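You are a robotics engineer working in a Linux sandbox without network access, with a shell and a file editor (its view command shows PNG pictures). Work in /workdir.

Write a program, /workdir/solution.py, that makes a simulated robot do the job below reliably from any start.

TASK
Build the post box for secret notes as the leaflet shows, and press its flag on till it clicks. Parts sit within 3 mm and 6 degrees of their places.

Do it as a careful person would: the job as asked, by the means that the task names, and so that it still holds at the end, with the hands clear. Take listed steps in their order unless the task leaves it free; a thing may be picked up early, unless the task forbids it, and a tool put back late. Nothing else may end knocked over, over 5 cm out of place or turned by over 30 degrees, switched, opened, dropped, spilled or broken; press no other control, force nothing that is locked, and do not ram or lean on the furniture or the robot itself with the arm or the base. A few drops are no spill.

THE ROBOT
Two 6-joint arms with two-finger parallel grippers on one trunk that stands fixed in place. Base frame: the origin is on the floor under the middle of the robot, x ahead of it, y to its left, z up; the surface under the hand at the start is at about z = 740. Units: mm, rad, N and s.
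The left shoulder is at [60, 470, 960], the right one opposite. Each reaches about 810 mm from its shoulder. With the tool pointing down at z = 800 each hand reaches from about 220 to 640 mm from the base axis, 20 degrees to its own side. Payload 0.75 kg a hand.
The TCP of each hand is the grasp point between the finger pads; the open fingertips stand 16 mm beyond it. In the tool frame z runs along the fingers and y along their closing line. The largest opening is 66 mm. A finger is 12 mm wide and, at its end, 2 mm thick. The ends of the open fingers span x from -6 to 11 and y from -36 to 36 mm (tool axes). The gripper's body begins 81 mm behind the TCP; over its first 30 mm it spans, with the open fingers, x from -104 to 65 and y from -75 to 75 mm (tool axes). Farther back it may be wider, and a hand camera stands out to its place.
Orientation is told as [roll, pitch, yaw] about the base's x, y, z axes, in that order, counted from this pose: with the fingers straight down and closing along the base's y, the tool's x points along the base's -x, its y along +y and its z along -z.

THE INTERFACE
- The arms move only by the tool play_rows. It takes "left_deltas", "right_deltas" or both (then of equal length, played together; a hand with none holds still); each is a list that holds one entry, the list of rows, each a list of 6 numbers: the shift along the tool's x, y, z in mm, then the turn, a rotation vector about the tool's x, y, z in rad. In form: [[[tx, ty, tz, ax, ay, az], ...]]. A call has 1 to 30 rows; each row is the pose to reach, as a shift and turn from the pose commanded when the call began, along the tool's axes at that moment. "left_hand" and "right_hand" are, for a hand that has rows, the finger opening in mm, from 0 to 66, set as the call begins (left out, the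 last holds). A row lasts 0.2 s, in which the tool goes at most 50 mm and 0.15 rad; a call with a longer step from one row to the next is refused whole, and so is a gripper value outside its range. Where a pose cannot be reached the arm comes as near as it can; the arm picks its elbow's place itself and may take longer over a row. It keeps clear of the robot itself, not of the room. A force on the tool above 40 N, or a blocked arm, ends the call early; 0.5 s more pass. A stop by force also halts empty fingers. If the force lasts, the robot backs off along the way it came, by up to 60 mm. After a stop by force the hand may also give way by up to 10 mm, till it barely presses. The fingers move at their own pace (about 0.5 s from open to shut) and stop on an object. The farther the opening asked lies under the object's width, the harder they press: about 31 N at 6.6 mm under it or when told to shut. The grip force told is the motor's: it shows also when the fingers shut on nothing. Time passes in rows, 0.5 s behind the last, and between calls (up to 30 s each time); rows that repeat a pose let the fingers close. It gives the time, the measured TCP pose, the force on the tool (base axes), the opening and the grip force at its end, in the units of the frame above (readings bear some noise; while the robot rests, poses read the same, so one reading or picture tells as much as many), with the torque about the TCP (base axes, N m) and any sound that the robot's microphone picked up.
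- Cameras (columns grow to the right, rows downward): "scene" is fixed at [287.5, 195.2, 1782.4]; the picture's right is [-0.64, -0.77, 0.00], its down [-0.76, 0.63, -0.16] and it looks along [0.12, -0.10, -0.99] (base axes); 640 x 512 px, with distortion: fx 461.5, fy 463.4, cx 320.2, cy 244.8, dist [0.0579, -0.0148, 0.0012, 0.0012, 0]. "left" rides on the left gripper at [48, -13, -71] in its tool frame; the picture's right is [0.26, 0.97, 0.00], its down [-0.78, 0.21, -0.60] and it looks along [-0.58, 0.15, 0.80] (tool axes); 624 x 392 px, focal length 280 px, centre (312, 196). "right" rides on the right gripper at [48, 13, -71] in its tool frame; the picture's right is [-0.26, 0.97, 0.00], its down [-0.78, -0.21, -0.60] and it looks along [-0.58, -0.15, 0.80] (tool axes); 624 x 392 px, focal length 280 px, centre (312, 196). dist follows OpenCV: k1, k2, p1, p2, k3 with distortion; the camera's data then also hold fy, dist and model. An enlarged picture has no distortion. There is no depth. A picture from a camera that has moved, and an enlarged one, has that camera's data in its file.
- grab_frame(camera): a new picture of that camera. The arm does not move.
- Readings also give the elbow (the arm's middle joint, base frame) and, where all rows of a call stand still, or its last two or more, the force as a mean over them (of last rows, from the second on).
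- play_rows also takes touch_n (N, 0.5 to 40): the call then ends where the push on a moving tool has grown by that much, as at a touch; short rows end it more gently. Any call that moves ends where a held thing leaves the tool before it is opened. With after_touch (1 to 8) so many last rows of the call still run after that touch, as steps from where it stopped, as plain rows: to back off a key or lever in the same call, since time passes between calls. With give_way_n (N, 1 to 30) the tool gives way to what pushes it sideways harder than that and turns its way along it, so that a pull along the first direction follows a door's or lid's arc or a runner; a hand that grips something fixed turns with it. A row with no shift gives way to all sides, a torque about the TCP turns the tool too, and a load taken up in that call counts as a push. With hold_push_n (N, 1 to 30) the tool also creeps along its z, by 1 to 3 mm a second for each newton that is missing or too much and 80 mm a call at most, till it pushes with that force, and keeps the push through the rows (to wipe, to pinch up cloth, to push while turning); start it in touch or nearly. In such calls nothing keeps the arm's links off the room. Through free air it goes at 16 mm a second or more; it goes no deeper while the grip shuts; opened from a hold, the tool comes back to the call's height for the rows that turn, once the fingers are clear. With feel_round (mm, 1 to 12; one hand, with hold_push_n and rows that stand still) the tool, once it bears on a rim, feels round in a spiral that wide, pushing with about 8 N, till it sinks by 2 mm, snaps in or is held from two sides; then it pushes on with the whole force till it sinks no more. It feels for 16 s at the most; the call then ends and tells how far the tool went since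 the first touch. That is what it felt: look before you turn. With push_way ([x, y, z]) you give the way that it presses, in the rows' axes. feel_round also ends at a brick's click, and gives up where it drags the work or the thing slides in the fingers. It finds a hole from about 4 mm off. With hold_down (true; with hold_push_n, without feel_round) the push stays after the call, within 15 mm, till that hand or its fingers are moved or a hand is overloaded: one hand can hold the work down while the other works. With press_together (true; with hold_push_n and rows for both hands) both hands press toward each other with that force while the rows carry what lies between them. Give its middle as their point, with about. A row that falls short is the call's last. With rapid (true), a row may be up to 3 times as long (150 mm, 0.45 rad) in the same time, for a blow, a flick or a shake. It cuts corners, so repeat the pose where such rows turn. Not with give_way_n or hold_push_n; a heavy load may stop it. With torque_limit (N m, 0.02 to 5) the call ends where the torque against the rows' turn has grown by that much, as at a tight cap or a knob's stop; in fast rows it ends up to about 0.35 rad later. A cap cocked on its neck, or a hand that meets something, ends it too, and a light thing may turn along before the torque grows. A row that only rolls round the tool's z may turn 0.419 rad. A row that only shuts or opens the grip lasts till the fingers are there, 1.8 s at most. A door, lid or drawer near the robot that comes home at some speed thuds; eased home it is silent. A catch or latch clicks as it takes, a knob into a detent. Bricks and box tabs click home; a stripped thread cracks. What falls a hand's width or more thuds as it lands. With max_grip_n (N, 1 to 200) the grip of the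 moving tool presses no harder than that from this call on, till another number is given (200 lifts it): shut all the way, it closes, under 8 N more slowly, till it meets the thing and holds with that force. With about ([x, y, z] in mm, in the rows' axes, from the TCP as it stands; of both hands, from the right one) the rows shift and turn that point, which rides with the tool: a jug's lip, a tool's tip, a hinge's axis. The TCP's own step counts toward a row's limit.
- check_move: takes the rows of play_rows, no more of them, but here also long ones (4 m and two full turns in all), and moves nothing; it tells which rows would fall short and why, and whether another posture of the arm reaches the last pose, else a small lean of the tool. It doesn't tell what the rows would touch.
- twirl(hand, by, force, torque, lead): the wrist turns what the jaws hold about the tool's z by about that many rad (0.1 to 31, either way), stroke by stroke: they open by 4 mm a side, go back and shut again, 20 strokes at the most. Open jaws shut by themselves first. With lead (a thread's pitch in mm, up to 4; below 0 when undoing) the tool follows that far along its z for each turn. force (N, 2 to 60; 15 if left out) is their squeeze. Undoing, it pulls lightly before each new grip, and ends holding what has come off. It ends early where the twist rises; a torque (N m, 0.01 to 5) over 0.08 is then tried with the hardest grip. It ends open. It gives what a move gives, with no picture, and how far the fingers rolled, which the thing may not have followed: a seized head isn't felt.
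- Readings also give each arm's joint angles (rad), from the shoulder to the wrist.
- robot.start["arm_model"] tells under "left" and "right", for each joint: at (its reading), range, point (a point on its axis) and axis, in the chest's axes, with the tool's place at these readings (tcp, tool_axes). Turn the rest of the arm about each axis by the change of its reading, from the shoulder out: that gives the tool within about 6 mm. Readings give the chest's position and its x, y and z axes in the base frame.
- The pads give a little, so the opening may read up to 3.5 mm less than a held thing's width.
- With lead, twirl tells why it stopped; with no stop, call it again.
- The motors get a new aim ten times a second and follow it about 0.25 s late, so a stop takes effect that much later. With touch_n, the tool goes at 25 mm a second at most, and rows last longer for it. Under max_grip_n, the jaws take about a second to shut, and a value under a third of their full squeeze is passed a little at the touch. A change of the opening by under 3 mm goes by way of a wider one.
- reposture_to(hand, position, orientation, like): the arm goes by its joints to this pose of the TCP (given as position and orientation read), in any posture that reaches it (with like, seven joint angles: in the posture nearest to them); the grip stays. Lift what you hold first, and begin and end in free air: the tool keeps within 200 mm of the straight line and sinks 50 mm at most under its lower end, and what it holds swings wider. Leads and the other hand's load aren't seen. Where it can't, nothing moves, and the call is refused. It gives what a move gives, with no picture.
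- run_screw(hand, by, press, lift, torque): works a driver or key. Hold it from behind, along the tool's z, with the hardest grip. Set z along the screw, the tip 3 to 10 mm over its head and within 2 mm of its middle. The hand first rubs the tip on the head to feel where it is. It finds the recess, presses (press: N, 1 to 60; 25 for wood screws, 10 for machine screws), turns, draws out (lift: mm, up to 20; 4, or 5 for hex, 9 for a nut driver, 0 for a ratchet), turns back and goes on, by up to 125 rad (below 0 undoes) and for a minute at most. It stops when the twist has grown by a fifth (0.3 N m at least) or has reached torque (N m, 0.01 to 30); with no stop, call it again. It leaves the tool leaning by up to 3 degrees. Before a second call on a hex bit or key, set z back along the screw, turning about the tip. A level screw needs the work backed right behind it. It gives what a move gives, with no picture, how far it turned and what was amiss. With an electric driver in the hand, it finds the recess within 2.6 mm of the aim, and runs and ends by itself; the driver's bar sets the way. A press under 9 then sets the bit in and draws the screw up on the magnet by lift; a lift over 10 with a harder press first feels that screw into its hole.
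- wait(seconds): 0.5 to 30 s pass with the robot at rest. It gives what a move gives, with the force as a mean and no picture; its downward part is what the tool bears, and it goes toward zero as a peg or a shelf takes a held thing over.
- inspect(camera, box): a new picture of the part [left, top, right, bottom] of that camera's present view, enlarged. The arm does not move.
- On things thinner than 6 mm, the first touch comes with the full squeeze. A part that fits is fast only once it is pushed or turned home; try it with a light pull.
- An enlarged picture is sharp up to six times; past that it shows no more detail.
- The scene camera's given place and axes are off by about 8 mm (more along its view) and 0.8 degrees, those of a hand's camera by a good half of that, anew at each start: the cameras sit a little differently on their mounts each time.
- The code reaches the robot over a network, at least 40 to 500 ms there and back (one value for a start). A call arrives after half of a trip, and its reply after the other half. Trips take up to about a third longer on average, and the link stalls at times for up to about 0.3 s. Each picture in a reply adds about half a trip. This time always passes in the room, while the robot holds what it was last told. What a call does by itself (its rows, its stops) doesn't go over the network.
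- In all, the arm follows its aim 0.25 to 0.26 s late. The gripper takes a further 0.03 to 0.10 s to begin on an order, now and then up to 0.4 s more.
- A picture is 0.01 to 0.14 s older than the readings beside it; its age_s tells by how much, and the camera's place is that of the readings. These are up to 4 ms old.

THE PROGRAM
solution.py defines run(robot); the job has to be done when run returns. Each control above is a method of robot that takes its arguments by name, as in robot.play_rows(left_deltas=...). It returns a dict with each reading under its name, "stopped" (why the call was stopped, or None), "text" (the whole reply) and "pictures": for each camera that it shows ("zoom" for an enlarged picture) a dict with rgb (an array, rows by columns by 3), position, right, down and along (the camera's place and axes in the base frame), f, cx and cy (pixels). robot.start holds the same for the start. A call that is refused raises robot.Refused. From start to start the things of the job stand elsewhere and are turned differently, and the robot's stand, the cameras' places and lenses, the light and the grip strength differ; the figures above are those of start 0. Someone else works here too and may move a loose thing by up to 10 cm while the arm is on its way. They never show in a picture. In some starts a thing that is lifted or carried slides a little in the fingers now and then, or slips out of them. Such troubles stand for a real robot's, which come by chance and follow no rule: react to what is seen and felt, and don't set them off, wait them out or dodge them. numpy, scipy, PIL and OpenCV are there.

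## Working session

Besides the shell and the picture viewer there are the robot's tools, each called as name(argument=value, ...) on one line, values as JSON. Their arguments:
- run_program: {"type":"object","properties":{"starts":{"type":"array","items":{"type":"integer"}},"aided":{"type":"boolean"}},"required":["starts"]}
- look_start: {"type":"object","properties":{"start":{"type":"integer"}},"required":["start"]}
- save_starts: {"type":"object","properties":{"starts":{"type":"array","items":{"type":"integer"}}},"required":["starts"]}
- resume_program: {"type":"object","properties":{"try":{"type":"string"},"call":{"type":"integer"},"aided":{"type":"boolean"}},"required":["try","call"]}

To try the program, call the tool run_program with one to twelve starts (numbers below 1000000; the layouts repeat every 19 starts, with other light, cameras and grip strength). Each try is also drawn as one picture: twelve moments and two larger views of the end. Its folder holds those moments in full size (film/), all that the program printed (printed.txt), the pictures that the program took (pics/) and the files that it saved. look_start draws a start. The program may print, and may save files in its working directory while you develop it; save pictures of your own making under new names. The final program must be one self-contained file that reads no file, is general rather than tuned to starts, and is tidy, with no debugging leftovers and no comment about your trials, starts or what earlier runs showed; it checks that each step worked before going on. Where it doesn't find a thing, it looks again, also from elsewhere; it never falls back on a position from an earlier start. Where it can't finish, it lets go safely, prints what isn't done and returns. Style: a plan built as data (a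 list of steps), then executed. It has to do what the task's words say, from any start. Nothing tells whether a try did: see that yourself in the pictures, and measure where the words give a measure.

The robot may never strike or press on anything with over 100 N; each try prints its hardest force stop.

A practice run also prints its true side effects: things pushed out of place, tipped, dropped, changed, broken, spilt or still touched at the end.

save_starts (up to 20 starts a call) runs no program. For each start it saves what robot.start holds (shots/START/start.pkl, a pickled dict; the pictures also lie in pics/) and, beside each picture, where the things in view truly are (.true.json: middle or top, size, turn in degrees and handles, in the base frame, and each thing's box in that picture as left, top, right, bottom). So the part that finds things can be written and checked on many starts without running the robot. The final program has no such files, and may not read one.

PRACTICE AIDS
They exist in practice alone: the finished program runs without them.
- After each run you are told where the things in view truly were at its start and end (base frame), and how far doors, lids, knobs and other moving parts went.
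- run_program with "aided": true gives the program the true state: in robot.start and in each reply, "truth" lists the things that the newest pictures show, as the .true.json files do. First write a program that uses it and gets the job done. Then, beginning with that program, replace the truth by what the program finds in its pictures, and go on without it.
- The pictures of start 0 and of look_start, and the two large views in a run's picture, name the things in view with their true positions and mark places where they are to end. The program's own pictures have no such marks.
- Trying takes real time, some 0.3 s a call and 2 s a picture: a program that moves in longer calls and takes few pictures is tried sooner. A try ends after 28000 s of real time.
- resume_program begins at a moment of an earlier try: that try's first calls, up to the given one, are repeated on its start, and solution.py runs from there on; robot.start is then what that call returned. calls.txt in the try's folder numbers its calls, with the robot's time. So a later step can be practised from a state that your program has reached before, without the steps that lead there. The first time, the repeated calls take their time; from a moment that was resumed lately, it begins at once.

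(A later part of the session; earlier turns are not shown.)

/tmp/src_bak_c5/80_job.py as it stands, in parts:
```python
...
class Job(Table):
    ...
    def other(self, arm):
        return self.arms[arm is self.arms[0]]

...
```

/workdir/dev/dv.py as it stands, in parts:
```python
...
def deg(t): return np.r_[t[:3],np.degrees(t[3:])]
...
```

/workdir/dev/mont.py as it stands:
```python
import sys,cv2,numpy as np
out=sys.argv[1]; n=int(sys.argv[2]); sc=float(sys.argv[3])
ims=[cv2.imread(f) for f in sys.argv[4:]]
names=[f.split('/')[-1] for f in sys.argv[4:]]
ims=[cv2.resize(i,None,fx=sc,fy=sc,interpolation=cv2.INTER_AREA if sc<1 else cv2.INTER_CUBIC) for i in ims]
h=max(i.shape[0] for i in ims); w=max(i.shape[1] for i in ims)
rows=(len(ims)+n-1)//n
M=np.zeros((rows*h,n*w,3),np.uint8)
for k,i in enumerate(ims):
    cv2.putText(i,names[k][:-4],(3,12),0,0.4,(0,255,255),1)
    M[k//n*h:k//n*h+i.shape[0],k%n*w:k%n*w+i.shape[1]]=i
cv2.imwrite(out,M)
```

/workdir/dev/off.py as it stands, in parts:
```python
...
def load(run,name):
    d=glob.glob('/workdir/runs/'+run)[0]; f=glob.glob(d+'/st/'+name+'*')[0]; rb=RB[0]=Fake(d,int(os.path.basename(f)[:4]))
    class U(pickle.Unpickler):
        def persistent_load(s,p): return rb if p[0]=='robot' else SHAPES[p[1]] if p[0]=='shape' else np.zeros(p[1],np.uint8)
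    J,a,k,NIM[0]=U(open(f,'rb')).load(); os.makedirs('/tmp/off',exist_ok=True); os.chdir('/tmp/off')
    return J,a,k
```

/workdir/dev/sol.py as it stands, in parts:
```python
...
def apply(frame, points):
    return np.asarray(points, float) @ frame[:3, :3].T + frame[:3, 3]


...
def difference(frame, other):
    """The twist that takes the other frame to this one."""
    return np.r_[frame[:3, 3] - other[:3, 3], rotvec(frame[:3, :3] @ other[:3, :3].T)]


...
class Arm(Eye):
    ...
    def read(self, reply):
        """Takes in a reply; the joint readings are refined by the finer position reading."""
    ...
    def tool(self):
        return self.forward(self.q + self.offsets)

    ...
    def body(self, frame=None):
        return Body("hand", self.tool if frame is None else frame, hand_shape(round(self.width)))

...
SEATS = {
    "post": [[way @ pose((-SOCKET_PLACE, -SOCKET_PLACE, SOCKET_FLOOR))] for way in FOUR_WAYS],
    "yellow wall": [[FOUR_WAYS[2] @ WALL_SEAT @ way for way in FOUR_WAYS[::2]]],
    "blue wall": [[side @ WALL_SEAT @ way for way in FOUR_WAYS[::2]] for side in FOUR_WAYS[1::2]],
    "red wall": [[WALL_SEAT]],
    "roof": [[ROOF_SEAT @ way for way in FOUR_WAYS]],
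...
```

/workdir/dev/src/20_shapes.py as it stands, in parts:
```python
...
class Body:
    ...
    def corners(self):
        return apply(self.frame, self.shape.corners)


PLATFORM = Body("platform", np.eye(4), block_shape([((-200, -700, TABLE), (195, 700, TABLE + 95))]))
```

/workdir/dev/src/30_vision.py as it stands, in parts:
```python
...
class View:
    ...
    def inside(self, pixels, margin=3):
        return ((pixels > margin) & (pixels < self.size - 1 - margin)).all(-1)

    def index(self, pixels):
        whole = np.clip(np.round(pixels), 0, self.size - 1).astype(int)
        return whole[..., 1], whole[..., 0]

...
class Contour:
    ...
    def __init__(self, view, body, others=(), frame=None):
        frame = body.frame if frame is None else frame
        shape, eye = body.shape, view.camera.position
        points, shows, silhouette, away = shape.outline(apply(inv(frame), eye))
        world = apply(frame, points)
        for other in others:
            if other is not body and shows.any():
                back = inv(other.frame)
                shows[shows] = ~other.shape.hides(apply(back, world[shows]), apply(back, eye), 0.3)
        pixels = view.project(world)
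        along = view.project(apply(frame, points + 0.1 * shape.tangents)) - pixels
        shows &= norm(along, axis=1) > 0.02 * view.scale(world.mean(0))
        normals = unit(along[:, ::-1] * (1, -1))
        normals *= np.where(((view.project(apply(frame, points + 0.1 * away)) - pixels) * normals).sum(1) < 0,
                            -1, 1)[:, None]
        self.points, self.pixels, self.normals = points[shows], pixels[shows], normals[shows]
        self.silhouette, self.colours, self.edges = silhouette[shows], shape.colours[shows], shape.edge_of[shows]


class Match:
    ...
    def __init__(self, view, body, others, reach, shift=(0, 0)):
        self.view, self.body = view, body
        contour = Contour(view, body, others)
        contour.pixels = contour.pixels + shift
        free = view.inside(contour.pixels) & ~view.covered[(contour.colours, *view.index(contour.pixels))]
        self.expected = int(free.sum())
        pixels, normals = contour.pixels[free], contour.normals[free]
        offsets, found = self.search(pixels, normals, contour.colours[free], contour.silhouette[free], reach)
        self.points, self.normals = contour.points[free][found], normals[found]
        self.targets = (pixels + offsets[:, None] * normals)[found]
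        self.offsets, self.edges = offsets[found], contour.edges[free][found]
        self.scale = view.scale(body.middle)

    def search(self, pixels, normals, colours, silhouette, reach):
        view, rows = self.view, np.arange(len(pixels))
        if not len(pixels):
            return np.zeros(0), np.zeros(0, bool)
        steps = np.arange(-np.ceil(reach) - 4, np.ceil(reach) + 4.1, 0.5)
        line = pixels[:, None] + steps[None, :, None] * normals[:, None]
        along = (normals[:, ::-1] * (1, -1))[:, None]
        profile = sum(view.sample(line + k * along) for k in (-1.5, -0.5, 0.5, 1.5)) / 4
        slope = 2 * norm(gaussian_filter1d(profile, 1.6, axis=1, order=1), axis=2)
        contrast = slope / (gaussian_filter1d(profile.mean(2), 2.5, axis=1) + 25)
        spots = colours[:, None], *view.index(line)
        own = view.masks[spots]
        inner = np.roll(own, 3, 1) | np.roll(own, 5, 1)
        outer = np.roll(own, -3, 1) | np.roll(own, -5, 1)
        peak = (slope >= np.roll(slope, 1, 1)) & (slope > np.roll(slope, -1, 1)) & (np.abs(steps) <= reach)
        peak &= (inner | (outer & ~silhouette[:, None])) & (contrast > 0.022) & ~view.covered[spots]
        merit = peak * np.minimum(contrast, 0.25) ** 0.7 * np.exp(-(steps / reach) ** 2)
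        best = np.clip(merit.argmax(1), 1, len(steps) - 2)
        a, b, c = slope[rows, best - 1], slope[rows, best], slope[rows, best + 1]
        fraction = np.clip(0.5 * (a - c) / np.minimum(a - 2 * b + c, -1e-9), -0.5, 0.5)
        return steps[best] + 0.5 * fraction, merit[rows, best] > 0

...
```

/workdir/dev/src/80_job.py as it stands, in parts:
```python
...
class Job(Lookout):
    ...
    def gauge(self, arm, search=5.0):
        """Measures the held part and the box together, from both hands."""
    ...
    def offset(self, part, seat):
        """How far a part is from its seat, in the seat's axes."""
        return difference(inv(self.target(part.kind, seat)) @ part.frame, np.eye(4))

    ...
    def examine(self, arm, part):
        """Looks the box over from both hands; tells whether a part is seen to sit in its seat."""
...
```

```bash
cd /workdir; cat dev/src/80_job.py dev/src/90_run.py
```

```text
# ---------------------------------------------------------------- the job

class Job(Lookout):
    """The steps that build the box."""

    # picking up and putting down

    def spot(self, arm, part):
        """Looks at a part from the hand and corrects its pose; tells whether it is there."""
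        root, was = part.holder or part, (part.holder or part).frame
        view = arm.picture(np.vstack([body.corners for body in self.group(part)]), 20)
        fit = self.locate(view, root, [was], 18, [*self.things, arm.body()], ((10, 10, 1), (0.004, 0.004, 0.15)))
        note(fit, "spot", round(fit.support([part]), 2), part.position, np.degrees(wrap(yaw_of(root.frame) - yaw_of(was))).round(1))
        if min(fit.support(), fit.support([part])) > 0.45:
            return True
        self.put(root, was)
        return False

    def seize(self, arm, part, grasp):
        """Closes the fingers on a part."""
        self.park(self.other(arm))
        self.travel(arm, drawn_back(part.frame @ grasp.frame, STANDOFF), opening=OPEN)
        if not self.spot(arm, part):
            raise Trouble(f"the {part.kind} is not where it was")
        tool = part.frame @ grasp.frame
        if norm(rotvec(tool[:3, :3].T @ arm.tool[:3, :3])) > 0.3 or not arm.reaches(tool, -4):
            raise Trouble(f"the {part.kind} doesn't stand as it seemed to")
        arm.grasp = grasp
        if part.kind == "base" and grasp.pinch[2, 3] < BASE_TOP:
            arm.move(shifted(tool, UP * 30), 10, opening=grasp.opening)
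            arm.settle(shifted(tool, UP * 30), 2.0)
            arm.plumb(-6, 1.0)
            for height in (20, 16, 13, 10, 5, 0):
                if arm.tool[2, 3] > tool[2, 3] + height:
                    arm.sink(shifted(tool, UP * height), (0, 0, 16))
        else:
            arm.move(drawn_back(tool, 50), opening=grasp.opening)
            arm.settle(drawn_back(tool, 42), 1.5)
            arm.move(tool, 4)
            arm.settle(tool, (1.0, 1.0, 1.3), tries=4 * (norm(arm.tool[:3, 3] - tool[:3, 3]) < 7))
        note(arm, "down", tool)
        if norm(arm.tool[:3, 3] - tool[:3, 3]) > 5.5:
            raise Trouble(f"the fingers met something at the {part.kind}")
        arm.fingers(0)
        note(arm, "closed", tool)
        if abs(arm.width - grasp.width + 1) > min(3.5, grasp.width / 2):
            raise Trouble(f"the fingers missed the {part.kind}")
        slip = difference(inv(arm.tool) @ part.frame @ grasp.pinch, inv(grasp.frame) @ grasp.pinch)
        arm.grip = nudged(inv(grasp.frame) @ grasp.pinch, slip * (1, 0, 1, 0, 1, 0)) @ inv(grasp.pinch)
        arm.opening = grasp.width

    def pick(self, arm, part, grasp):
        self.seize(arm, part, grasp)
        arm.load, arm.clicked, part.holder = part, False, None
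        arm.move(shifted(arm.tool, UP * 25), 6)

    def let_go(self, arm):
        """Opens the fingers and draws them back."""
        arm.load = None
        arm.fingers(arm.grasp.opening)
        arm.move(drawn_back(arm.tool, 55), 6)
        arm.grasp = None

    def put_down(self, arm, path=()):
        """Stands the held part on a free spot, off the base's path."""
        part = arm.load
        frame = self.spare_place(arm, part, arm.grasp.at(inv(arm.grip)), path)
        if frame is None:
            raise Trouble(f"no room to put the {part.kind} down")
        self.park(self.other(arm))
        self.travel(arm, shifted(frame, UP * 25) @ inv(arm.grip))
        arm.settle(shifted(frame, UP * 20) @ inv(arm.grip), 3.0)
        arm.plumb(TABLE + 6 - part.position[2], 1.5)
        idle = arm.force[2]
        for _ in range(8):
            if part.position[2] < TABLE - 5 or (part.position[2] < TABLE + 3 and arm.force[2] > idle + 2.5):
                break
            arm.plumb(-2.5, 0.5)
            note(arm, "put", None, part.position)
        part.frame = upright(*place_of(part.frame))
        self.let_go(arm)
        arm.fingers(OPEN)
        if not self.spot(arm, part):
            raise Trouble(f"the {part.kind} doesn't stand where it was put")

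    def move_aside(self, parts, path=()):
        """Moves one of the parts to where it is out of the way and easily taken; tells whether it could."""
        way = self.clearing(parts, path)
        if way:
            self.pick(*way)
            self.put_down(way[0], path)
        return bool(way)

    def slide_base(self, arm, grasp, path):
        """Draws the base along a path, the gripped spot lifted a little."""
        note("slide", arm.name, place_of(path[0]), place_of(path[-1]), grasp.pinch[:3, 3], round(grasp.cost, 2))
        self.seize(arm, self.base, grasp)
        grip = inv(upright(*place_of(self.base.frame))) @ arm.tool
        tools = [arm.tool] + [shifted(frame @ grip, UP * 3) for frame in (upright(*place_of(self.base.frame)), *path[3:])]
        arm.follow([step for start, end in itertools.pairwise(tools) for step in line(start, end, 3)])
        arm.settle(path[-1] @ grip, 3.0)
        note(arm, "slid", path[-1] @ grip)
        self.put(self.base, upright(*place_of(arm.tool @ inv(grip))))
        self.let_go(arm)
        arm.fingers(OPEN)
        if not self.spot(arm, self.base):
            raise Trouble("the base did not come along")

    def make_room(self, kind):
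        """Clears the flag away and slides the base as needed; gives the choice for the next part of this kind."""
        if kind not in ("roof", "flag") and len(self.free_arms) == 2:
            self.move_aside([flag for flag in self.loose("flag") if self.in_the_way(flag)])
        stuck, choice = [], self.choose(kind, self.ways(kind))
        for _ in range(10 * (kind != "flag")):
            path, blockers = self.slide_path(kind, choice[0] <= HANDY, stuck)
            handle = self.best_handle(path) if path and not blockers else None
            if handle:
                self.slide_base(*handle)
            elif blockers and not self.move_aside(blockers, path):
                stuck += blockers
            choice = self.choose(kind, self.ways(kind))
            if not handle and not blockers:
                break
        if choice[0] > 2 and kind not in WALLS:
            holders = [arm for arm in self.arms if arm.load]
            if holders:
                self.put_down(holders[0])
            else:
                self.move_aside(self.loose(kind))
            choice = self.choose(kind, self.ways(kind))
        if choice[0] == np.inf:
            raise Trouble(f"no way to bring the {kind} to its seat")
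        return choice

    # putting in

    def target(self, kind, seat):
        """Where a seat is, going by the parts that it enters."""
        holders = [thing for thing in self.box[1:] if thing.kind == ("roof" if kind == "flag" else "post")]
        if kind == "post":
            return self.base.frame @ seat
        if kind in WALLS:
            holders = sorted(holders, key=lambda post: norm(post.seat[:3, 3] - seat[:3, 3]))[:2]
        top = (0, 0, KNOB_TOP if kind == "flag" else POST_HEIGHT)
        ideal = np.array([apply(self.base.frame @ holder.seat, top) for holder in holders])
        actual = np.array([apply(holder.frame, top) for holder in holders])
        arms = ideal - ideal.mean(0)
        twist = np.cross(arms, actual - ideal)[:, 2].sum() / max((arms ** 2).sum(), 1)
        return nudged(self.base.frame @ seat, np.r_[(actual - ideal).mean(0), 0, 0, twist])

    def watch(self, arm, seat):
        """Brings the other hand's camera to where it sees the held part enter its seat."""
        watcher, kind = self.other(arm), arm.load.kind
        target = self.base.frame @ seat
        mouth = apply(target, np.c_[rectangle(*np.add(FOOT[kind], 5)), np.full(4, DEPTH[kind] + 1)])
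        hands = [arm.body(), arm.body(target @ inv(arm.grip))]
        middle = mouth.mean(0) + UP * (0 if kind in ("roof", "flag") else 20)
        toward = middle - watcher.shoulder
        radial, own = math.atan2(toward[1], toward[0]), yaw_of(arm.tool @ pose(rotation=DOWNWARD))
        ranked = []
        for azimuth, elevation, distance in grid(radial + np.linspace(-1.5, 1.5, 17), (0.3, 0.45, 0.6, 0.75, 0.9),
                                                 (230, 270, 320)):
            frame = watcher.viewpoint(middle, distance, azimuth, elevation)
            if watcher.reaches(frame, 5):
                eye, hidden = (frame @ watcher.mount)[:3, 3], np.zeros(len(mouth), bool)
                for body in self.besides(arm.load) + hands[:1]:
                    hidden |= body.shape.hides(apply(inv(body.frame), mouth), apply(inv(body.frame), eye), -0.5)
                if kind in WALLS:
                    angle = abs(abs(wrap(azimuth - yaw_of(target) + QUARTER, np.pi)) - 0.4)
                else:
                    angle = 0.4 * abs(math.cos(azimuth - own))
                ranked.append((3 * hidden.mean() + distance / 300 + angle + 0.1 * abs(azimuth - radial)
                               + 2 * abs(elevation - {"roof": 0.3, "flag": 0.45}.get(kind, 0.7)), frame))
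        for _, frame in sorted(ranked, key=lambda entry: entry[0]):
            if clearance(frame, OPEN, self.besides() + hands) > 25:
                self.travel(watcher, frame, opening=OPEN)
                watcher.seen_mount = watcher.mount
                return
        raise Trouble("no place to watch from")

    def gauge(self, arm, search=5.0):
        """Measures the held part and the box together, from both hands."""
        part, watcher, box = arm.load, self.other(arm), self.box
        points = np.vstack([body.corners for body in (part, *box)])
        views = [arm.picture(points, 5 + search), watcher.picture(points, 5 + search)]
        camera, start, best = views[1].camera, {body: body.frame for body in (part, *box)}, None
        others, round_part = [*self.things, arm.body(), watcher.body()], part.kind in ("roof", "flag")
        for search, swing in [(search, 0), (14, 0), (14, 0.15), (14, -0.15), (20, 0.3), (20, -0.3), (30, 0)]:
            for body, frame in start.items():
                body.frame = frame
            camera.frame = watcher.tool @ watcher.seen_mount
            part.frame = about(apply(part.frame, arm.grasp.pinch[:3, 3]), arm.tool[:3, 1] * swing) @ part.frame
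            priors = [Prior(self.base, (3 + search, 3 + search, 2), (0.005, 0.005, 0.03)), Prior(camera, 4, 0.008),
                      Prior(part, (2, 1, 2), (0.03, 0.08, 0.05) if round_part else (0.012, 0.08, 0.012),
                            pivot=arm.grasp.pinch), *seat_priors(box[1:])]
            fit = Fit(views, [part, *box], priors, others, (7, 5, 3, 2), [box, [part]], search)
            merit = min(fit.support([part]), fit.support([part], views[1]) + 0.1, fit.support(box)) - abs(swing) / 4
            if best is None or merit > best[0]:
                best = merit, fit, {body: body.frame for body in (camera, *start)}
            if merit > 0.6:
                break
        for body, frame in (best[2] if best[0] > 0.35 else start).items():
            body.frame = frame
        note(best[1], "gauge", part, box, swing, search)
        if best[0] <= 0.35:
            raise Trouble(f"can't make out the {part.kind} at the box")
        watcher.seen_mount, arm.grip = inv(watcher.tool) @ camera.frame, inv(arm.tool) @ part.frame

    def offset(self, part, seat):
        """How far a part is from its seat, in the seat's axes."""
        return difference(inv(self.target(part.kind, seat)) @ part.frame, np.eye(4))

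    def over(self, arm, seat, height):
        """The tool frame that holds the part this high over its seat."""
        return self.target(arm.load.kind, seat) @ pose((0, 0, height)) @ inv(arm.grip)

    def height(self, part, seat):
        """How far the highest corner of a part's foot is above its seat."""
        foot = np.c_[rectangle(*FOOT[part.kind]), np.zeros(4)]
        return apply(inv(self.target(part.kind, seat)) @ part.frame, foot)[:, 2].max()

    def descend(self, arm, seat, height, step=0.35):
        arm.sink(self.over(arm, seat, height), arm.grip[:3, 3], step)
        note(arm, "sink", self.offset(arm.load, seat))

    def enter(self, arm, seat):
        """Lines the held part up on a slow way down and tries it lightly in its seat; tells whether it went in."""
        part, depth = arm.load, DEPTH[arm.load.kind]
        if not arm.trim.any() or np.abs(arm.trim).max() > 0.02 or tilt_of(part.frame) > 0.03:
            arm.move(self.over(arm, seat, depth + HOVER), 6)
            arm.settle(self.over(arm, seat, depth + HOVER), 2.0, arm.grip[:3, 3])
        arm.plumb(-6, 1.0)
        for height in (12, 9):
            self.descend(arm, seat, depth + height)
        self.gauge(arm)
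        note(arm, "ready", self.offset(part, seat))
        for height in (6, 3.5, 1.5, -1.5, -4.5):
            if self.offset(part, seat)[2] > depth + height:
                self.descend(arm, seat, depth + height)
        self.gauge(arm)
        note(arm, "tried", self.offset(part, seat), self.height(part, seat).round(1))
        return arm.clicked or (self.height(part, seat) < depth - 2 and norm(self.offset(part, seat)[:2]) < 4)

    def press_home(self, arm, seat):
        """Lowers a part that has entered, with more force only where it resists; tells whether it got home.
        The flag is home when it clicks."""
        part, clicks = arm.load, arm.load.kind == "flag"
        for push in (5, 9, 15, 22, 28)[:4 + clicks]:
            for _ in range(15):
                height = self.offset(part, seat)[2]
                if arm.clicked if clicks else height < -2.5 or (height < 1.5 and arm.force[2] > 3.5):
                    return True
                if arm.force[2] > push:
                    break
                if height > 10:
                    self.descend(arm, seat, max(height - 20, 6), 1.2)
                else:
                    self.descend(arm, seat, height - 3.5, 0.5)
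            self.gauge(arm)
            note(arm, "pressed", self.offset(part, seat), self.height(part, seat).round(1))
            if norm(self.offset(part, seat)[:2]) > 4 or tilt_of(part.frame) > 0.08:
                break
        return False

    def insert(self, arm, seat):
        part, top = arm.load, DEPTH[arm.load.kind] + HOVER
        self.park(self.other(arm))
        self.travel(arm, self.over(arm, seat, top))
        self.watch(arm, seat)
        self.gauge(arm, 12)
        for _ in range(15):
            if not all(arm.reaches(self.over(arm, seat, height), -4) for height in (0, top - HOVER / 2)):
                raise Trouble(f"the {part.kind} has turned in the fingers")
            if self.enter(arm, seat) and self.press_home(arm, seat):
                return
            arm.plumb(top - self.offset(part, seat)[2], 2)
        raise Trouble(f"the {part.kind} won't go in")

    def examine(self, arm, part):
        """Looks the box over from both hands; tells whether a part is seen to sit in its seat."""
        box, watcher = self.box, self.other(arm)
        points = np.vstack([body.corners for body in box])
        views = [arm.picture(points, 12), watcher.picture(points, 12)]
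        views[1].camera.frame = watcher.tool @ watcher.seen_mount
        priors = [Prior(self.base, (10, 10, 2), (0.005, 0.005, 0.05)), Prior(views[1].camera, 4, 0.008),
                  Prior(part, 2, 0.04, self.base, part.seat)]
        fit = Fit(views, box, priors + seat_priors([body for body in box[1:] if body is not part]),
                  [*self.things, arm.body(), watcher.body()], (7, 5, 3, 2), [box], 10)
        error = difference(inv(self.base.frame) @ part.frame @ pose(part.shape.middle), part.seat @ pose(part.shape.middle))
        note(fit, "examine", round(fit.support([part]), 2), error[:3], np.degrees(error[3:]))
        return fit.support([part]) > 0.4 and norm(error[:3]) < 2.6 and norm(error[3:]) < 0.09

    def build_in(self, kind, count):
        """Sees to it that so many parts of a kind are in the box."""
        while sum(part.kind == kind for part in self.box) < count:
            cost, arm, part, grasp, seat = self.make_room(kind)
            note("build", arm.name, kind, round(float(cost), 2), part.position, seat[:3, 3], grasp.pinch[:3, 3], np.degrees(np.arccos(-grasp.frame[2, 2])).round())
            if not arm.load:
                self.pick(arm, part, grasp)
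            self.insert(arm, seat)
            part.holder, part.seat, part.frame = self.base, seat, self.target(kind, seat)
            self.let_go(arm)
            if not self.examine(arm, part):
                note("NOT SEATED")

    # when things go wrong

    def back_off(self):
        """Takes the hands out of the work; a held part comes along."""
        for arm in self.arms:
            if arm.load:
                arm.move(shifted(arm.tool, UP * max(TABLE + 125 - arm.load.position[2], 5)), 4)
            elif arm.grasp:
                self.let_go(arm)

    def recover(self):
        self.back_off()
        self.survey()

    def hands_clear(self):
        self.back_off()
        for arm in self.arms:
            self.park(arm)


# ---------------------------------------------------------------- the plan

PLAN = [
    ("find the parts", Job.find_parts, ()),
    ("calibrate the arms on the base", Job.tune_arms, ()),
    ("stand the four posts in the base, grooves facing each other", Job.build_in, ("post", 4)),
    ("slide the yellow wall in at the back", Job.build_in, ("yellow wall", 1)),
    ("slide the blue walls in at the sides", Job.build_in, ("blue wall", 2)),
    ("slide the slotted wall in at the front", Job.build_in, ("red wall", 1)),
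    ("put the roof on", Job.build_in, ("roof", 1)),
    ("press the flag on till it clicks", Job.build_in, ("flag", 1)),
    ("take the hands away", Job.hands_clear, ()),
]
ATTEMPTS = 5


def carry_out(job, title, action, arguments):
    """Does a step; after trouble it looks at the table anew and tries again. Tells whether the step got done."""
    for attempt in range(ATTEMPTS):
        try:
            if attempt:
                job.recover()
            action(job, *arguments)
            return True
        except Trouble as trouble:
            print(f"{title}: {trouble}")
    return False


def run(robot):
    job = Job(robot)
    for number, step in enumerate(PLAN):
        if not carry_out(job, *step):
            print("Not done:", "; ".join(title for title, _, _ in PLAN[number:]))
            return
    print("The post box is built.")
```

```bash
cd /workdir; cat dev/dbg.py dev/dv.py dev/build.py dev/off.py dev/lg.sh dev/sm.py dev/pl.py
```

```text
import json,pickle,os,sys
np.set_printoptions(precision=2,suppress=True,linewidth=220)
def cam_of(p): return Body('camera',pose(p['position'],Rotation.from_matrix(np.array([p['right'],p['down'],p['along']]).T).as_matrix()))
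def loadpic(f):
    p=json.load(open(f[:-4]+'.json')); p['rgb']=cv2.imread(f)[:,:,::-1]; return p
def overlay(view,matches,label=''):
    im=np.ascontiguousarray(view.rgb[:,:,::-1].astype(np.uint8))
    for m in matches:
        if m.view is not view: continue
        c=Contour(view,m.body,[x.body for x in matches])
        for p in c.pixels:
            if view.inside(p): cv2.circle(im,tuple(int(x) for x in np.round(p*8)),6,(255,0,255),-1,cv2.LINE_AA,3)
        if len(m.points):
            for p,o in zip(view.project(apply(m.body.frame,m.points)),m.offsets):
                if abs(o)<.7+.15*m.scale: cv2.circle(im,tuple(int(x) for x in np.round(p*8)),7,(255,255,0),-1,cv2.LINE_AA,3)
    cv2.putText(im,label,(4,im.shape[0]-6),0,.45,(0,255,255),1)
    return im
def hcat(ims):
    h=max(i.shape[0] for i in ims); return np.hstack([np.pad(i,((0,h-i.shape[0]),(0,0),(0,0))) for i in ims])
def vcat(ims):
    w=max(i.shape[1] for i in ims); return np.vstack([np.pad(i,((0,0),(0,w-i.shape[1]),(0,0))) for i in ims])
def tile(ims,n): return vcat([hcat(ims[i:i+n]) for i in range(0,len(ims),n)])
# development harness
import time,types,traceback
def deg(t): return np.r_[t[:3],np.degrees(t[3:])]
class Log:
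    def __init__(s,robot):
        s.rb=robot; s.start=robot.start; s.Refused=robot.Refused; s.last=robot.start; s.n=0; s.clock=0
    def __getattr__(s,k):
        def f(**kw):
            r=getattr(s.rb,k)(**kw); s.last=r; s.n+=1; s.clock=r.get('clock',s.clock)
            if r.get('stopped'): print('   call',s.n,k,'STOPPED',r['stopped'][:200])
            for l in r['text'].split('\n'):
                if 'sound' in l or 'heard' in l or 'short' in l or 'reach' in l or 'thud' in l: print('   call',s.n,k,l[:200])
            return r
        return f
NIM=[0]; RB=[None]
def note(*w):
    rb=RB[0]; head='%4d %5.0f'%(rb.n,rb.clock)
    if isinstance(w[0],Fit):
        fit=w[0]; views=list(dict.fromkeys(m.view for m in fit.matches)); NIM[0]+=1
        cv2.imwrite('v%03d.jpg'%NIM[0],hcat([overlay(v,fit.matches,'%d %s %.2f'%(NIM[0],w[1],fit.support(view=v))) for v in views]),[1,92])
        if w[1]=='gauge': print(head,'v%03d'%NIM[0],'gauge part',[round(fit.support([w[2]],v),2) for v in views],'box',[round(fit.support(w[3],v),2) for v in views],w[4:],'base',w[3][0].position,np.degrees(yaw_of(w[3][0].frame)).round(2))
        else: print(head,'v%03d'%NIM[0],w[1],'%.2f'%fit.support(),*w[2:])
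    elif isinstance(w[0],Arm):
        a=w[0]; x=w[2] if len(w)>2 else None
        print(head,a.name[0],w[1],a.tool[:3,3] if x is None else deg(difference(a.tool,x) if x.ndim==2 else x),'F',a.force,'w',a.width,'trim',(a.trim[3:]*1000).round(0),*w[3:])
    elif w[0]=='clutter':
        view,taken,J=w[1:]; NIM[0]+=1; im=np.ascontiguousarray(view.rgb[:,:,::-1].astype(np.uint8))
        for p in view.project(np.c_[J.clutter,np.full(len(J.clutter),TABLE)]): cv2.circle(im,(int(p[0]),int(p[1])),1,(255,0,255),-1)
        for b in J.things:
            for p in view.project(apply(b.frame,b.shape.sparse)): cv2.circle(im,(int(p[0]),int(p[1])),0,(255,255,0),-1)
        cv2.imwrite('v%03d.jpg'%NIM[0],im); print(head,'v%03d'%NIM[0],'clutter',len(J.clutter))
    else: print(head,*w)
sys.modules.setdefault('solmod',types.ModuleType('solmod'))
for _n,_c in list(globals().items()):
    if isinstance(_c,type) and _c.__module__==__name__: _c.__module__='solmod'; setattr(sys.modules['solmod'],_n,_c)
class Pk(pickle.Pickler):
    def persistent_id(s,o):
        if isinstance(o,Log): return ('robot',)
        if isinstance(o,Shape):
            for k,v in SHAPES.items():
                if v is o: return ('shape',k)
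        if isinstance(o,np.ndarray) and o.ndim==3 and o.dtype==np.uint8: return ('rgb',o.shape)
def dumping(name):
    f=getattr(Job,name)
    def g(J,*a,**k):
        os.makedirs('st',exist_ok=True)
        with open('st/%04d_%s.pkl'%(RB[0].n,name),'wb') as o: Pk(o).dump((J,a,k,NIM[0]))
        return f(J,*a,**k)
    setattr(Job,name,g)
for _n in ('gauge','spot','examine','survey','make_room'): dumping(_n)
_run=run
def run(robot):
    sys.stdout=open('log.txt','w',buffering=1); RB[0]=Log(robot); t=time.time()
    try: _run(RB[0])
    except Exception: traceback.print_exc(file=sys.stdout)
    print('real time',round(time.time()-t),'cpu',round(time.process_time()))
import glob,sys
src=''.join(open(f).read() for f in sorted(glob.glob('/workdir/dev/src/[0-9]*.py')))
open('/workdir/dev/sol.py','w').write(src)
extra=''.join('\n'+open(f).read() for f in sys.argv[1:] if f!='-')
if sys.argv[1:]!=['-']: open('/workdir/solution.py','w').write(src.rstrip('\n')+'\n'+extra)
# offline replay: load(run, 'NNNN_gauge') -> J, args, kwargs
import sys,os,glob,pickle
sys.path.insert(0,'/workdir/dev')
src=open('/workdir/dev/sol.py').read()+open('/workdir/dev/dbg.py').read()+open('/workdir/dev/dv.py').read().replace("for _n in ('gauge'","for _n in () and ('gauge'")
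exec(compile(src,'sol','exec'))
class Fake:
    def __init__(s,d,n): s.d,s.n,s.clock=d,n,0; s.Refused=KeyError
    def inspect(s,camera,box):
        s.n+=1
        while not os.path.exists('%s/pics/%03d_zoom.png'%(s.d,s.n)):
            s.n+=1
            if s.n>3000: raise EOFError
        return {'pictures':{'zoom':loadpic('%s/pics/%03d_zoom.png'%(s.d,s.n))}}
def load(run,name):
    d=glob.glob('/workdir/runs/'+run)[0]; f=glob.glob(d+'/st/'+name+'*')[0]; rb=RB[0]=Fake(d,int(os.path.basename(f)[:4]))
    class U(pickle.Unpickler):
        def persistent_load(s,p): return rb if p[0]=='robot' else SHAPES[p[1]] if p[0]=='shape' else np.zeros(p[1],np.uint8)
    J,a,k,NIM[0]=U(open(f,'rb')).load(); os.makedirs('/tmp/off',exist_ok=True); os.chdir('/tmp/off')
    return J,a,k
#!/bin/bash
# usage: lg.sh run [grep -v pattern]
cut -c1-190 /workdir/runs/$1/log.txt | sed 's/  */ /g; s/\[ /[/g; s/ trim \[.*\]//' | grep -vE "${2:-^$}"
import sys,re,glob
for d in sys.argv[1:]:
  for d in sorted(glob.glob('/workdir/runs/'+d+'*')):
    out=[]; 
    try: L=open(d+'/log.txt').read().split('\n')
    except Exception as e: print(d,e); continue
    for l in L:
        l=re.sub(' +',' ',l).replace('[ ','[')
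        m=re.match(r' ?\d+ \d+ build (\w)\w+ (\w+)( wall)? ([\d.]+)',l)
        if m: out.append('\n  %s:%s(%s)'%(m[1],m[2],m[4]))
        elif ' tried ' in l: out.append('t')
        elif ' pressed ' in l: out.append('p')
        elif ' slid ' in l: out.append('SLID')
        elif ' put ' in l and out[-1:]!=['PUT']: out.append('PUT')
        elif 'gauge' in l:
            m=re.search(r'part \[(.*?)\] box \[(.*?)\] \((.*?)\)',l)
            if m and m[3] not in('0, 5.0','0, 12'): out.append('g(%s|%s|%s)'%(m[1],m[2],m[3]))
        elif re.match('[a-zA-Z]',l) or 'NOT SEATED' in l or 'STOPPED' in l or 'heard' in l or 'Trouble' in l or 'Error' in l or 'trouble' in l or 'Refused' in l: out.append('<'+l.strip()[:110]+'>')
    print(d.split('/')[-1],' '.join(out).replace('\n ',' |'))
from lay import *
import sol,time,sys
np.set_printoptions(precision=2,suppress=True,linewidth=220)
class R: pass
def arms():
    r=R(); r.start=pickle.load(open('/workdir/shots/0/start.pkl','rb')); return [Arm(r,'left'),Arm(r,'right')]
KINDS=['post']*4+['yellow wall','blue wall','blue wall','red wall','roof','flag']
def table(B,seed):
    T=Table(arms()); T.things=B; T.base=B[0]; rg=np.random.default_rng(seed); d=rg.normal(0,7,2)*(seed>0)
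    for b in B: b.frame=shifted(b.frame,np.r_[d,0])
    for b in B:
        if b.kind in WALLS: b.holder=B[5]; b.seat=inv(B[5].frame)@b.frame
    T.clutter=np.vstack([grid((228,),np.arange(-400,400,10)),grid((B[5].position[0]+225,),np.arange(-300,400,10)),grid(np.arange(300,560,10),B[5].position[1]+np.array([-210,-230,590,610]))])
    return T
def play(B,seed):
    T=table(B,seed); out=[]
    def aside(parts,path=()):
        c=T.clearing(parts,path)
        if c: f=T.spare_place(*c,path); c[1].frame=f; out.append('%s-%s(%.0f,%.0f)'%(c[1].kind,c[0].name[0],*f[:2,3]))
        return c
    for kind in KINDS:
        if kind not in('roof','flag'): aside([f for f in T.loose('flag') if T.in_the_way(f)])
        stuck=[]
        for _ in range(10):
            ch=T.choose(kind,T.ways(kind))
            if kind=='flag': break
            path,bl=T.slide_path(kind,ch[0]<=HANDY,stuck)
            if bl:
                if not aside(bl,path): stuck+=bl; out.append('STUCK')
            elif path and (h:=T.best_handle(path)):
                T.put(T.base,h[2][-1]); out.append('>%s(%.0f,%.0f,%.0f)%s%s'%(h[0].name[0],*h[2][-1][:2,3],np.degrees(yaw_of(h[2][-1])),'r' if h[1].width==10 else 'p','' if len(h[2])==len(path) else '..'))
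            else:
                if path: out.append('NOHANDLE')
                break
        c=T.choose(kind,T.ways(kind))
        if c[0]>2.0 and kind not in WALLS:
            out.append('relay%.1f'%c[0]); aside(T.loose(kind)); c=T.choose(kind,T.ways(kind))
        if c[0]==np.inf: out.append('NOWAY '+kind); break
        cost,a,p,g,seat=c; p.holder,p.seat,p.frame=T.base,seat,T.base.frame@seat; out.append('%s%s%.1f'%(kind[0],a.name[0].upper(),cost))
    return out
if __name__=='__main__':
    from multiprocessing import Pool
    def one(k):
        B=bodies(L[k%19]); t=time.time(); out=play(B,k//19); print(k,' '.join(out),'%.0fs'%(time.time()-t),flush=True)
    with Pool(2) as P: P.map(one,[int(a) for a in sys.argv[1:]] or sorted(L),1)
```

```bash
cd /workdir; python dev/sm.py 035_; dev/lg.sh 035_start95 "sink|down" | tail -48
```

```text
035_start104  | l:post(0.95) t t  | l:post(0.3) t  | l:post(0.04) t  | l:post(0.02) <stand the four posts in the base, grooves facing each other: the post doesn't stand as it seemed to>  | l:post(0.02) t PUT  | r:yellow(0.02) t  | r:blue(0.33) t  | r:blue(0.02) t  | r:red(0.97) g(0.44, 0.52|0.83, 0.87|0, 30) t  | l:roof(0.13) t  | l:flag(0.22) t <call 470 play_rows heard: snap> <The post box is built.> <real time 955 cpu 180>
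035_start109 SLID  | r:post(1.28) t  | r:post(0.36) g(0.28, 0.81|0.72, 0.94|0, 30) g(0.32, 0.74|0.81, 0.95|0, 30) g(0.38, 0.67|0.8, 0.93|0, 30) t g(0.6, 0.76|0.88, 0.95|0, 14) t g(0.45, 0.68|0.88, 0.93|0, 30) t p p p p g(0.34, 0.65|0.31, 0.37|0, 30) g(0.24, 0.65|0.38, 0.47|0, 30) t <206 410 NOT SEATED>  | l:post(1.13) t t  | l:post(0.27) g(0.68, 0.67|0.84, 0.93|-0.15, 14) t p p  | r:yellow(0.32) t t  | r:blue(0.31) t  | r:blue(0.02) t  | r:red(0.02) t  | l:roof(0.71) t  | r:flag(1.06) t <call 527 play_rows heard: snap> <The post box is built.> <real time 1095 cpu 178>
035_start113  | l:post(0.02) <stand the four posts in the base, grooves facing each other: the post doesn't stand as it seemed to>  | l:post(0.02) <stand the four posts in the base, grooves facing each other: the post doesn't stand as it seemed to>  | l:post(0.02) <stand the four posts in the base, grooves facing each other: the post doesn't stand as it seemed to>  | l:post(0.02) <stand the four posts in the base, grooves facing each other: the post doesn't stand as it seemed to>  | l:post(0.02) g(0.47, 0.55|0.09, 0.25|0, 30) <stand the four posts in the base, grooves facing each other: can't make out the post at the box> PUT <real time 308 cpu 93>
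035_start95 PUT SLID  | l:post(1.77) <stand the four posts in the base, grooves facing each other: the post doesn't stand as it seemed to>  | r:post(1.87) t SLID SLID  | l:post(0.32) t t  | l:post(0.04) t  | l:post(0.02) t  | r:yellow(1.34) t  | r:blue(0.71) t  | r:blue(0.05) t  | r:red(0.04) t  | l:roof(0.02) g(0.75, 0.54|0.0, 0.88|0, 14) t t g(0.7, 0.46|0.0, 0.79|0, 30) t g(0.64, 0.62|0.0, 0.8|0, 14) t  | l:flag(0.04) t g(0.69, 0.68|0.66, 0.57|0, 30) g(0.49, 0.33|0.68, 0.57|0, 30) t g(0.61, 0.46|0.64, 0.51|0, 30) p g(0.55, 0.38|0.62, 0.49|0, 30) p <call 591 play_rows heard: snap> <The post box is built.> <real time 1271 cpu 225>
035_start97 SLID  | r:post(0.54) t SLID  | l:post(0.02) t t  | l:post(1.35) g(0.6, 0.51|0.88, 0.76|0, 30) t  | l:post(0.47) t t t  | r:yellow(0.02) t  | r:blue(0.03) t  | r:blue(0.02) t  | r:red(0.02) t  | l:roof(0.29) t  | l:flag(1.63) t <call 492 play_rows heard: snap> <The post box is built.> <real time 1114 cpu 175>
035_start99 SLID  | l:post(0.13) t  | l:post(0.02) t  | l:post(0.02) t  | l:post(0.02) t  | r:yellow(0.02) t  | r:blue(0.34) t  | r:blue(0.02) t p  | l:red(0.28) t  | l:roof(0.02) t  | l:flag(0.81) t <call 435 play_rows heard: snap> <The post box is built.> <real time 962 cpu 154>
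 441 935 r closed [-0.69 -0.27 0.12 -0.08 0.11 -0.08] F [-2.6 -2.9 0.7] w 3.2
 447 949 v082 gauge part [0.59, 0.77] box [0.84, 0.88] (0, 12) base [342.22 20.57 741.74] 97.32
 454 960 v083 gauge part [0.43, 0.79] box [0.83, 0.86] (0, 5.0) base [341.3 19.84 740.5 ] 97.42
 454 960 r ready [-0.76 0.35 86.72 0.29 0.31 -0.29] F [-0.1 0.1 1.5] w 3.2
 461 975 v084 gauge part [0.6, 0.75] box [0.82, 0.86] (0, 5.0) base [341.18 19.66 740.64] 97.44
 461 975 r tried [0.01 -1.24 71.98 -0.25 0. 0.05] F [-0.2 0.4 1.6] w 3.2 72.1
 471 1001 v085 examine 0.85 0.68 [0.39 -0.04 -0.24] [0.06 -0.01 -0.04]
 471 1001 build left roof 0.02 [572.95 259.64 740. ] [0. 0. 90.] [0. 0. 34.] 10.0
 475 1023 v086 spot 0.84 0.84 [574.12 263.45 740.62] -0.3
 480 1031 l closed [1.25 0.43 0.17 0.27 -0.07 -0.14] F [-5.6 2. 4. ] w 20.9
 485 1043 v087 gauge part [0.6, 0.57] box [0.0, 0.87] (0, 12) base [344.41 17.31 740.93] 97.19
 492 1055 v088 gauge part [0.76, 0.62] box [0.0, 0.85] (0, 5.0) base [345.68 13.68 741.65] 97.4
 492 1055 l ready [-3.82 -0.61 13.87 0.02 -0.1 0.23] F [0.1 -0.5 0.1] w 20.9
 499 1067 v089 gauge part [0.75, 0.54] box [0.0, 0.88] (0, 14) base [345.25 11.45 742.4 ] 97.29
 499 1067 l tried [-1.53 0.46 3.07 0.72 -2.34 -0.5 ] F [-0.9 2.8 2.9] w 20.9 5.2
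 505 1077 v090 gauge part [0.69, 0.54] box [0.0, 0.82] (0, 5.0) base [345.02 9.94 742.6 ] 97.29
 505 1077 l ready [-3.96 -0.8 15.42 0.4 -2.06 -0.23] F [-1.7 3.3 -0.1] w 20.9
 512 1092 v091 gauge part [0.75, 0.52] box [0.0, 0.83] (0, 5.0) base [345.35 10.74 742.28] 97.3
 512 1092 l tried [0.68 0.47 3.29 0.82 -3.42 0.05] F [1. -0.3 1. ] w 20.9 6.2
 520 1106 v092 gauge part [0.75, 0.59] box [0.0, 0.74] (0, 5.0) base [345.02 10.96 742.13] 97.33
 520 1106 l ready [-0.72 0.03 14.95 0.54 0.05 0.23] F [0.8 -0.6 0.9] w 20.9
 527 1119 v093 gauge part [0.7, 0.46] box [0.0, 0.79] (0, 30) base [343.53 11.79 741.15] 97.75
 527 1119 l tried [2.86 1.33 4.08 1.62 -2.43 -1.08] F [1.5 -1.2 5. ] w 20.9 6.8
 533 1132 v094 gauge part [0.64, 0.62] box [0.0, 0.8] (0, 14) base [344.36 12.33 742.35] 97.75
 533 1132 l ready [2.51 -0.17 14.99 0.52 -3.6 -1.32] F [0.4 0. -0.8] w 20.9
 540 1146 v095 gauge part [0.75, 0.63] box [0.0, 0.83] (0, 5.0) base [345.02 10.98 745.18] 97.4
 540 1146 l tried [-1.11 -0.35 -0.36 0.3 -3.46 -0.28] F [0.6 0.4 -0.2] w 20.9 2.2
 545 1154 v096 examine 0.73 0.68 [-1.75 0.17 0.27] [-0.17 4.79 -0.59]
 545 1154 build left flag 0.04 [411.47 252.7 740. ] [0. 0. 132.] [0. 0. 13.5] 10.0
 548 1164 v097 spot 0.75 0.75 [413.01 258.78 741.96] 0.3
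 552 1172 l closed [-0.55 0.42 -0.53 -0.14 0.13 -0.39] F [-1.6 0.1 1. ] w 16.5
 558 1187 v098 gauge part [0.76, 0.64] box [0.65, 0.58] (0, 12) base [343.58 18.1 745.19] 97.83
 564 1200 v099 gauge part [0.74, 0.68] box [0.69, 0.6] (0, 5.0) base [343.14 17.58 744.63] 97.74
 564 1200 l ready [1.18 0.97 17.11 0.41 -0.27 -0.32] F [0.7 0.5 1.3] w 16.5
 571 1216 v100 gauge part [0.7, 0.69] box [0.63, 0.58] (0, 5.0) base [343.1 17.59 744.24] 98.06
 571 1216 l tried [0.11 -1.66 8.03 -0.22 -0.31 -0.05] F [1.2 -0.8 8.3] w 16.5 8.1
 577 1226 v101 gauge part [0.69, 0.68] box [0.66, 0.57] (0, 30) base [342.89 17.59 744.53] 97.99
 577 1226 l ready [-0.11 0.75 16.09 0.79 -0.31 -0.69] F [0.9 0.5 0.4] w 16.5
 584 1243 v102 gauge part [0.49, 0.33] box [0.68, 0.57] (0, 30) base [342.93 17.35 744.64] 98.15
 584 1243 l tried [0.36 -0.08 1.12 3.12 2.69 0.78] F [-1. 0.6 0.3] w 16.5 1.4
 588 1255 v103 gauge part [0.61, 0.46] box [0.64, 0.51] (0, 30) base [342.74 17.13 744.33] 98.56
 588 1255 l pressed [-0.06 0.37 0.07 0.42 0.33 0.04] F [1.1 -3. 9.7] w 16.5 0.1
 590 1255 v104 gauge part [0.55, 0.38] box [0.62, 0.49] (0, 30) base [342.64 17.07 744.54] 98.34
 590 1255 l pressed [0.11 0.29 -0.44 0.31 -0.03 -0.3 ] F [1.1 -3. 9.7] w 16.5 -0.4
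 call 591 play_rows heard: snap
 595 1278 v105 examine 0.56 0.5 [-2.37 -0.67 0.65] [-0.07 0.4 2.23]
The post box is built.
real time 1271 cpu 225
```

```bash
cd /workdir; ls runs/035_start95 | head -30; cat runs/035_start95/printed.txt | head -50; ls runs/035_start95/st | tail -20
```

```text
calls.txt
film
film.png
log.txt
pics
printed.txt
solution.py
st
v001.jpg
v002.jpg
v003.jpg
v004.jpg
v005.jpg
v006.jpg
v007.jpg
v008.jpg
v009.jpg
v010.jpg
v011.jpg
v012.jpg
v013.jpg
v014.jpg
v015.jpg
v016.jpg
v017.jpg
v018.jpg
v019.jpg
v020.jpg
v021.jpg
v022.jpg
0483_gauge.pkl
0490_gauge.pkl
0497_gauge.pkl
0503_gauge.pkl
0510_gauge.pkl
0518_gauge.pkl
0525_gauge.pkl
0531_gauge.pkl
0538_gauge.pkl
0543_examine.pkl
0545_make_room.pkl
0547_spot.pkl
0556_gauge.pkl
0562_gauge.pkl
0569_gauge.pkl
0575_gauge.pkl
0582_gauge.pkl
0586_gauge.pkl
0588_gauge.pkl
0593_examine.pkl
```

```bash
cd /workdir; python dev/mont.py dev/a.png 1 1.0 runs/035_start95/v087.jpg runs/035_start95/v089.jpg runs/035_start95/v096.jpg
```

```text
(no output)
```

View /workdir/dev/a.png

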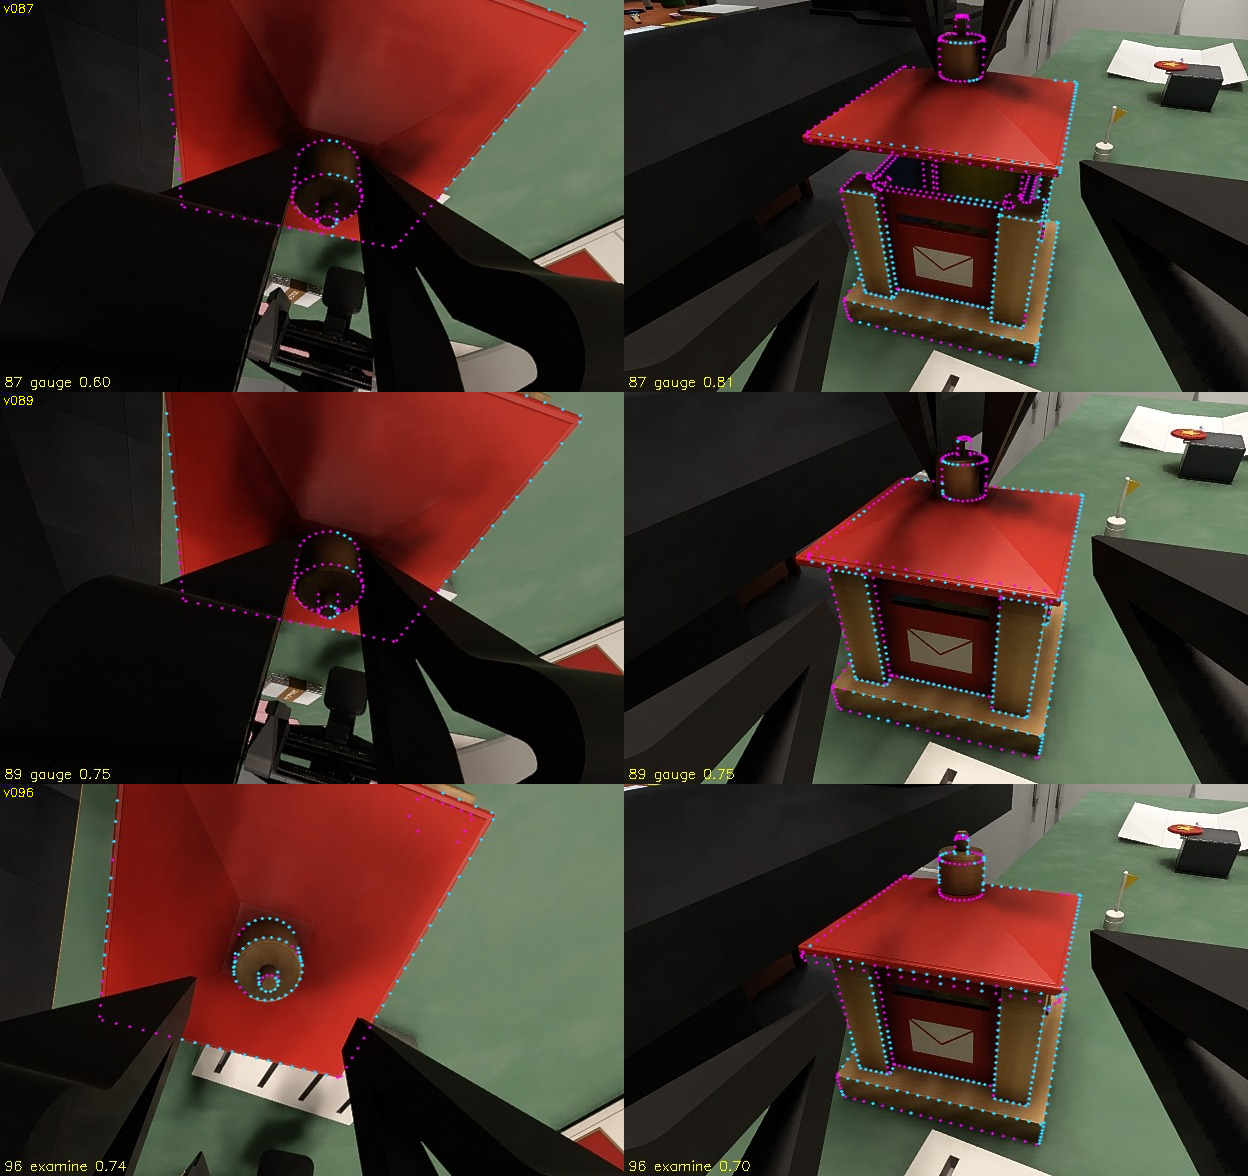

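```bash
cd /workdir; cp -r dev/src dev/src_035; python - <<'E'
import re
f='dev/src/30_vision.py'; s=open(f).read()
s=s.replace('''        for other in others:
            if other is not body and shows.any():
                back = inv(other.frame)
                shows[shows] = ~other.shape.hides(apply(back, world[shows]), apply(back, eye), 0.3)
''','''        for other in others:
            if other is not body and shows.any():
                shows[shows] = ~other.hides(world[shows], eye, 0.3)
        hands = [other.hides(world[shows], eye, 5) for other in others if other.kind == "hand"]
        self.doubtful = np.any(hands, 0) if hands else np.ones(shows.sum(), bool)  # the robot may be in front
''')
s=s.replace('''        free = view.inside(contour.pixels) & ~view.covered[(contour.colours, *view.index(contour.pixels))]
        self.expected = int(free.sum())
        pixels, normals = contour.pixels[free], contour.normals[free]
        offsets, found = self.search(pixels, normals, contour.colours[free], contour.silhouette[free], reach)
''','''        dark = view.covered[(contour.colours, *view.index(contour.pixels))]
        free = view.inside(contour.pixels) & ~(dark & contour.doubtful)
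        pixels, normals = contour.pixels[free], contour.normals[free]
        offsets, found = self.search(pixels, normals, contour.colours[free], contour.silhouette[free],
                                     contour.doubtful[free], reach)
        self.expected = int((found | ~dark[free]).sum())
''')
s=s.replace("def search(self, pixels, normals, colours, silhouette, reach):","def search(self, pixels, normals, colours, silhouette, doubtful, reach):")
s=s.replace('''        peak &= (inner | (outer & ~silhouette[:, None])) & (contrast > 0.022) & ~view.covered[spots]
''','''        peak &= (inner | (outer & ~silhouette[:, None])) & (contrast > 0.022)
        peak &= ~(view.covered[spots] & doubtful[:, None])
''')
open(f,'w').write(s)
f='dev/src/20_shapes.py'; s=open(f).read()
s=s.replace('''        return apply(self.frame, self.shape.corners)
''','''        return apply(self.frame, self.shape.corners)

    def hides(self, points, eye, margin):
        back = inv(self.frame)
        return self.shape.hides(apply(back, points), apply(back, eye), margin)
''')
open(f,'w').write(s)
f='dev/src/80_job.py'; s=open(f).read()
s=s.replace("hidden |= body.shape.hides(apply(inv(body.frame), mouth), apply(inv(body.frame), eye), -0.5)","hidden |= body.hides(mouth, eye, -0.5)")
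open(f,'w').write(s)
E
python dev/build.py -
cat > /tmp/t1.py <<'E'
exec(open('/workdir/dev/off.py').read())
run=sys.argv[1]; names=sys.argv[2:]
prev=None
for n in names:
    J,a,k=load(run,n)
    arm=a[0]; w=J.other(arm)
    if prev:
        P,parm=prev
        for x,y in zip(J.things,P.things):
            if x in J.box and y in P.box: x.frame=y.frame
        w.seen_mount=P.other(parm).seen_mount
        if arm.load: arm.grip=parm.grip; arm.load.frame=arm.tool@arm.grip
    if 'examine' in n: J.examine(*a)
    else:
        J.gauge(*a,**k); p=arm.load
        seat=min((s for ss in SEATS[p.kind] for s in ss),key=lambda s:norm(J.offset(p,s)*(1,1,1,100,100,100)))
        print('     off',deg(J.offset(p,seat)),'mount',deg(difference(w.seen_mount,w.mount)))
    prev=J,arm
E
python /tmp/t1.py 035_start95 0483 0490 0497 0503 0510 0518 0525 0531 0538 0543_examine; grep -n -i "roof\|base" runs/035_start95/printed.txt | head
```

```text
Traceback (most recent call last):
  File "/tmp/t1.py", line 15, in <module>
    J.gauge(*a,**k); p=arm.load
    ~~~~~~~^^^^^^^^
  File "sol", line 1678, in gauge
  File "sol", line 540, in __init__
  File "sol", line 469, in __init__
ValueError: operands could not be broadcast together with shapes (141,) (142,) 
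```

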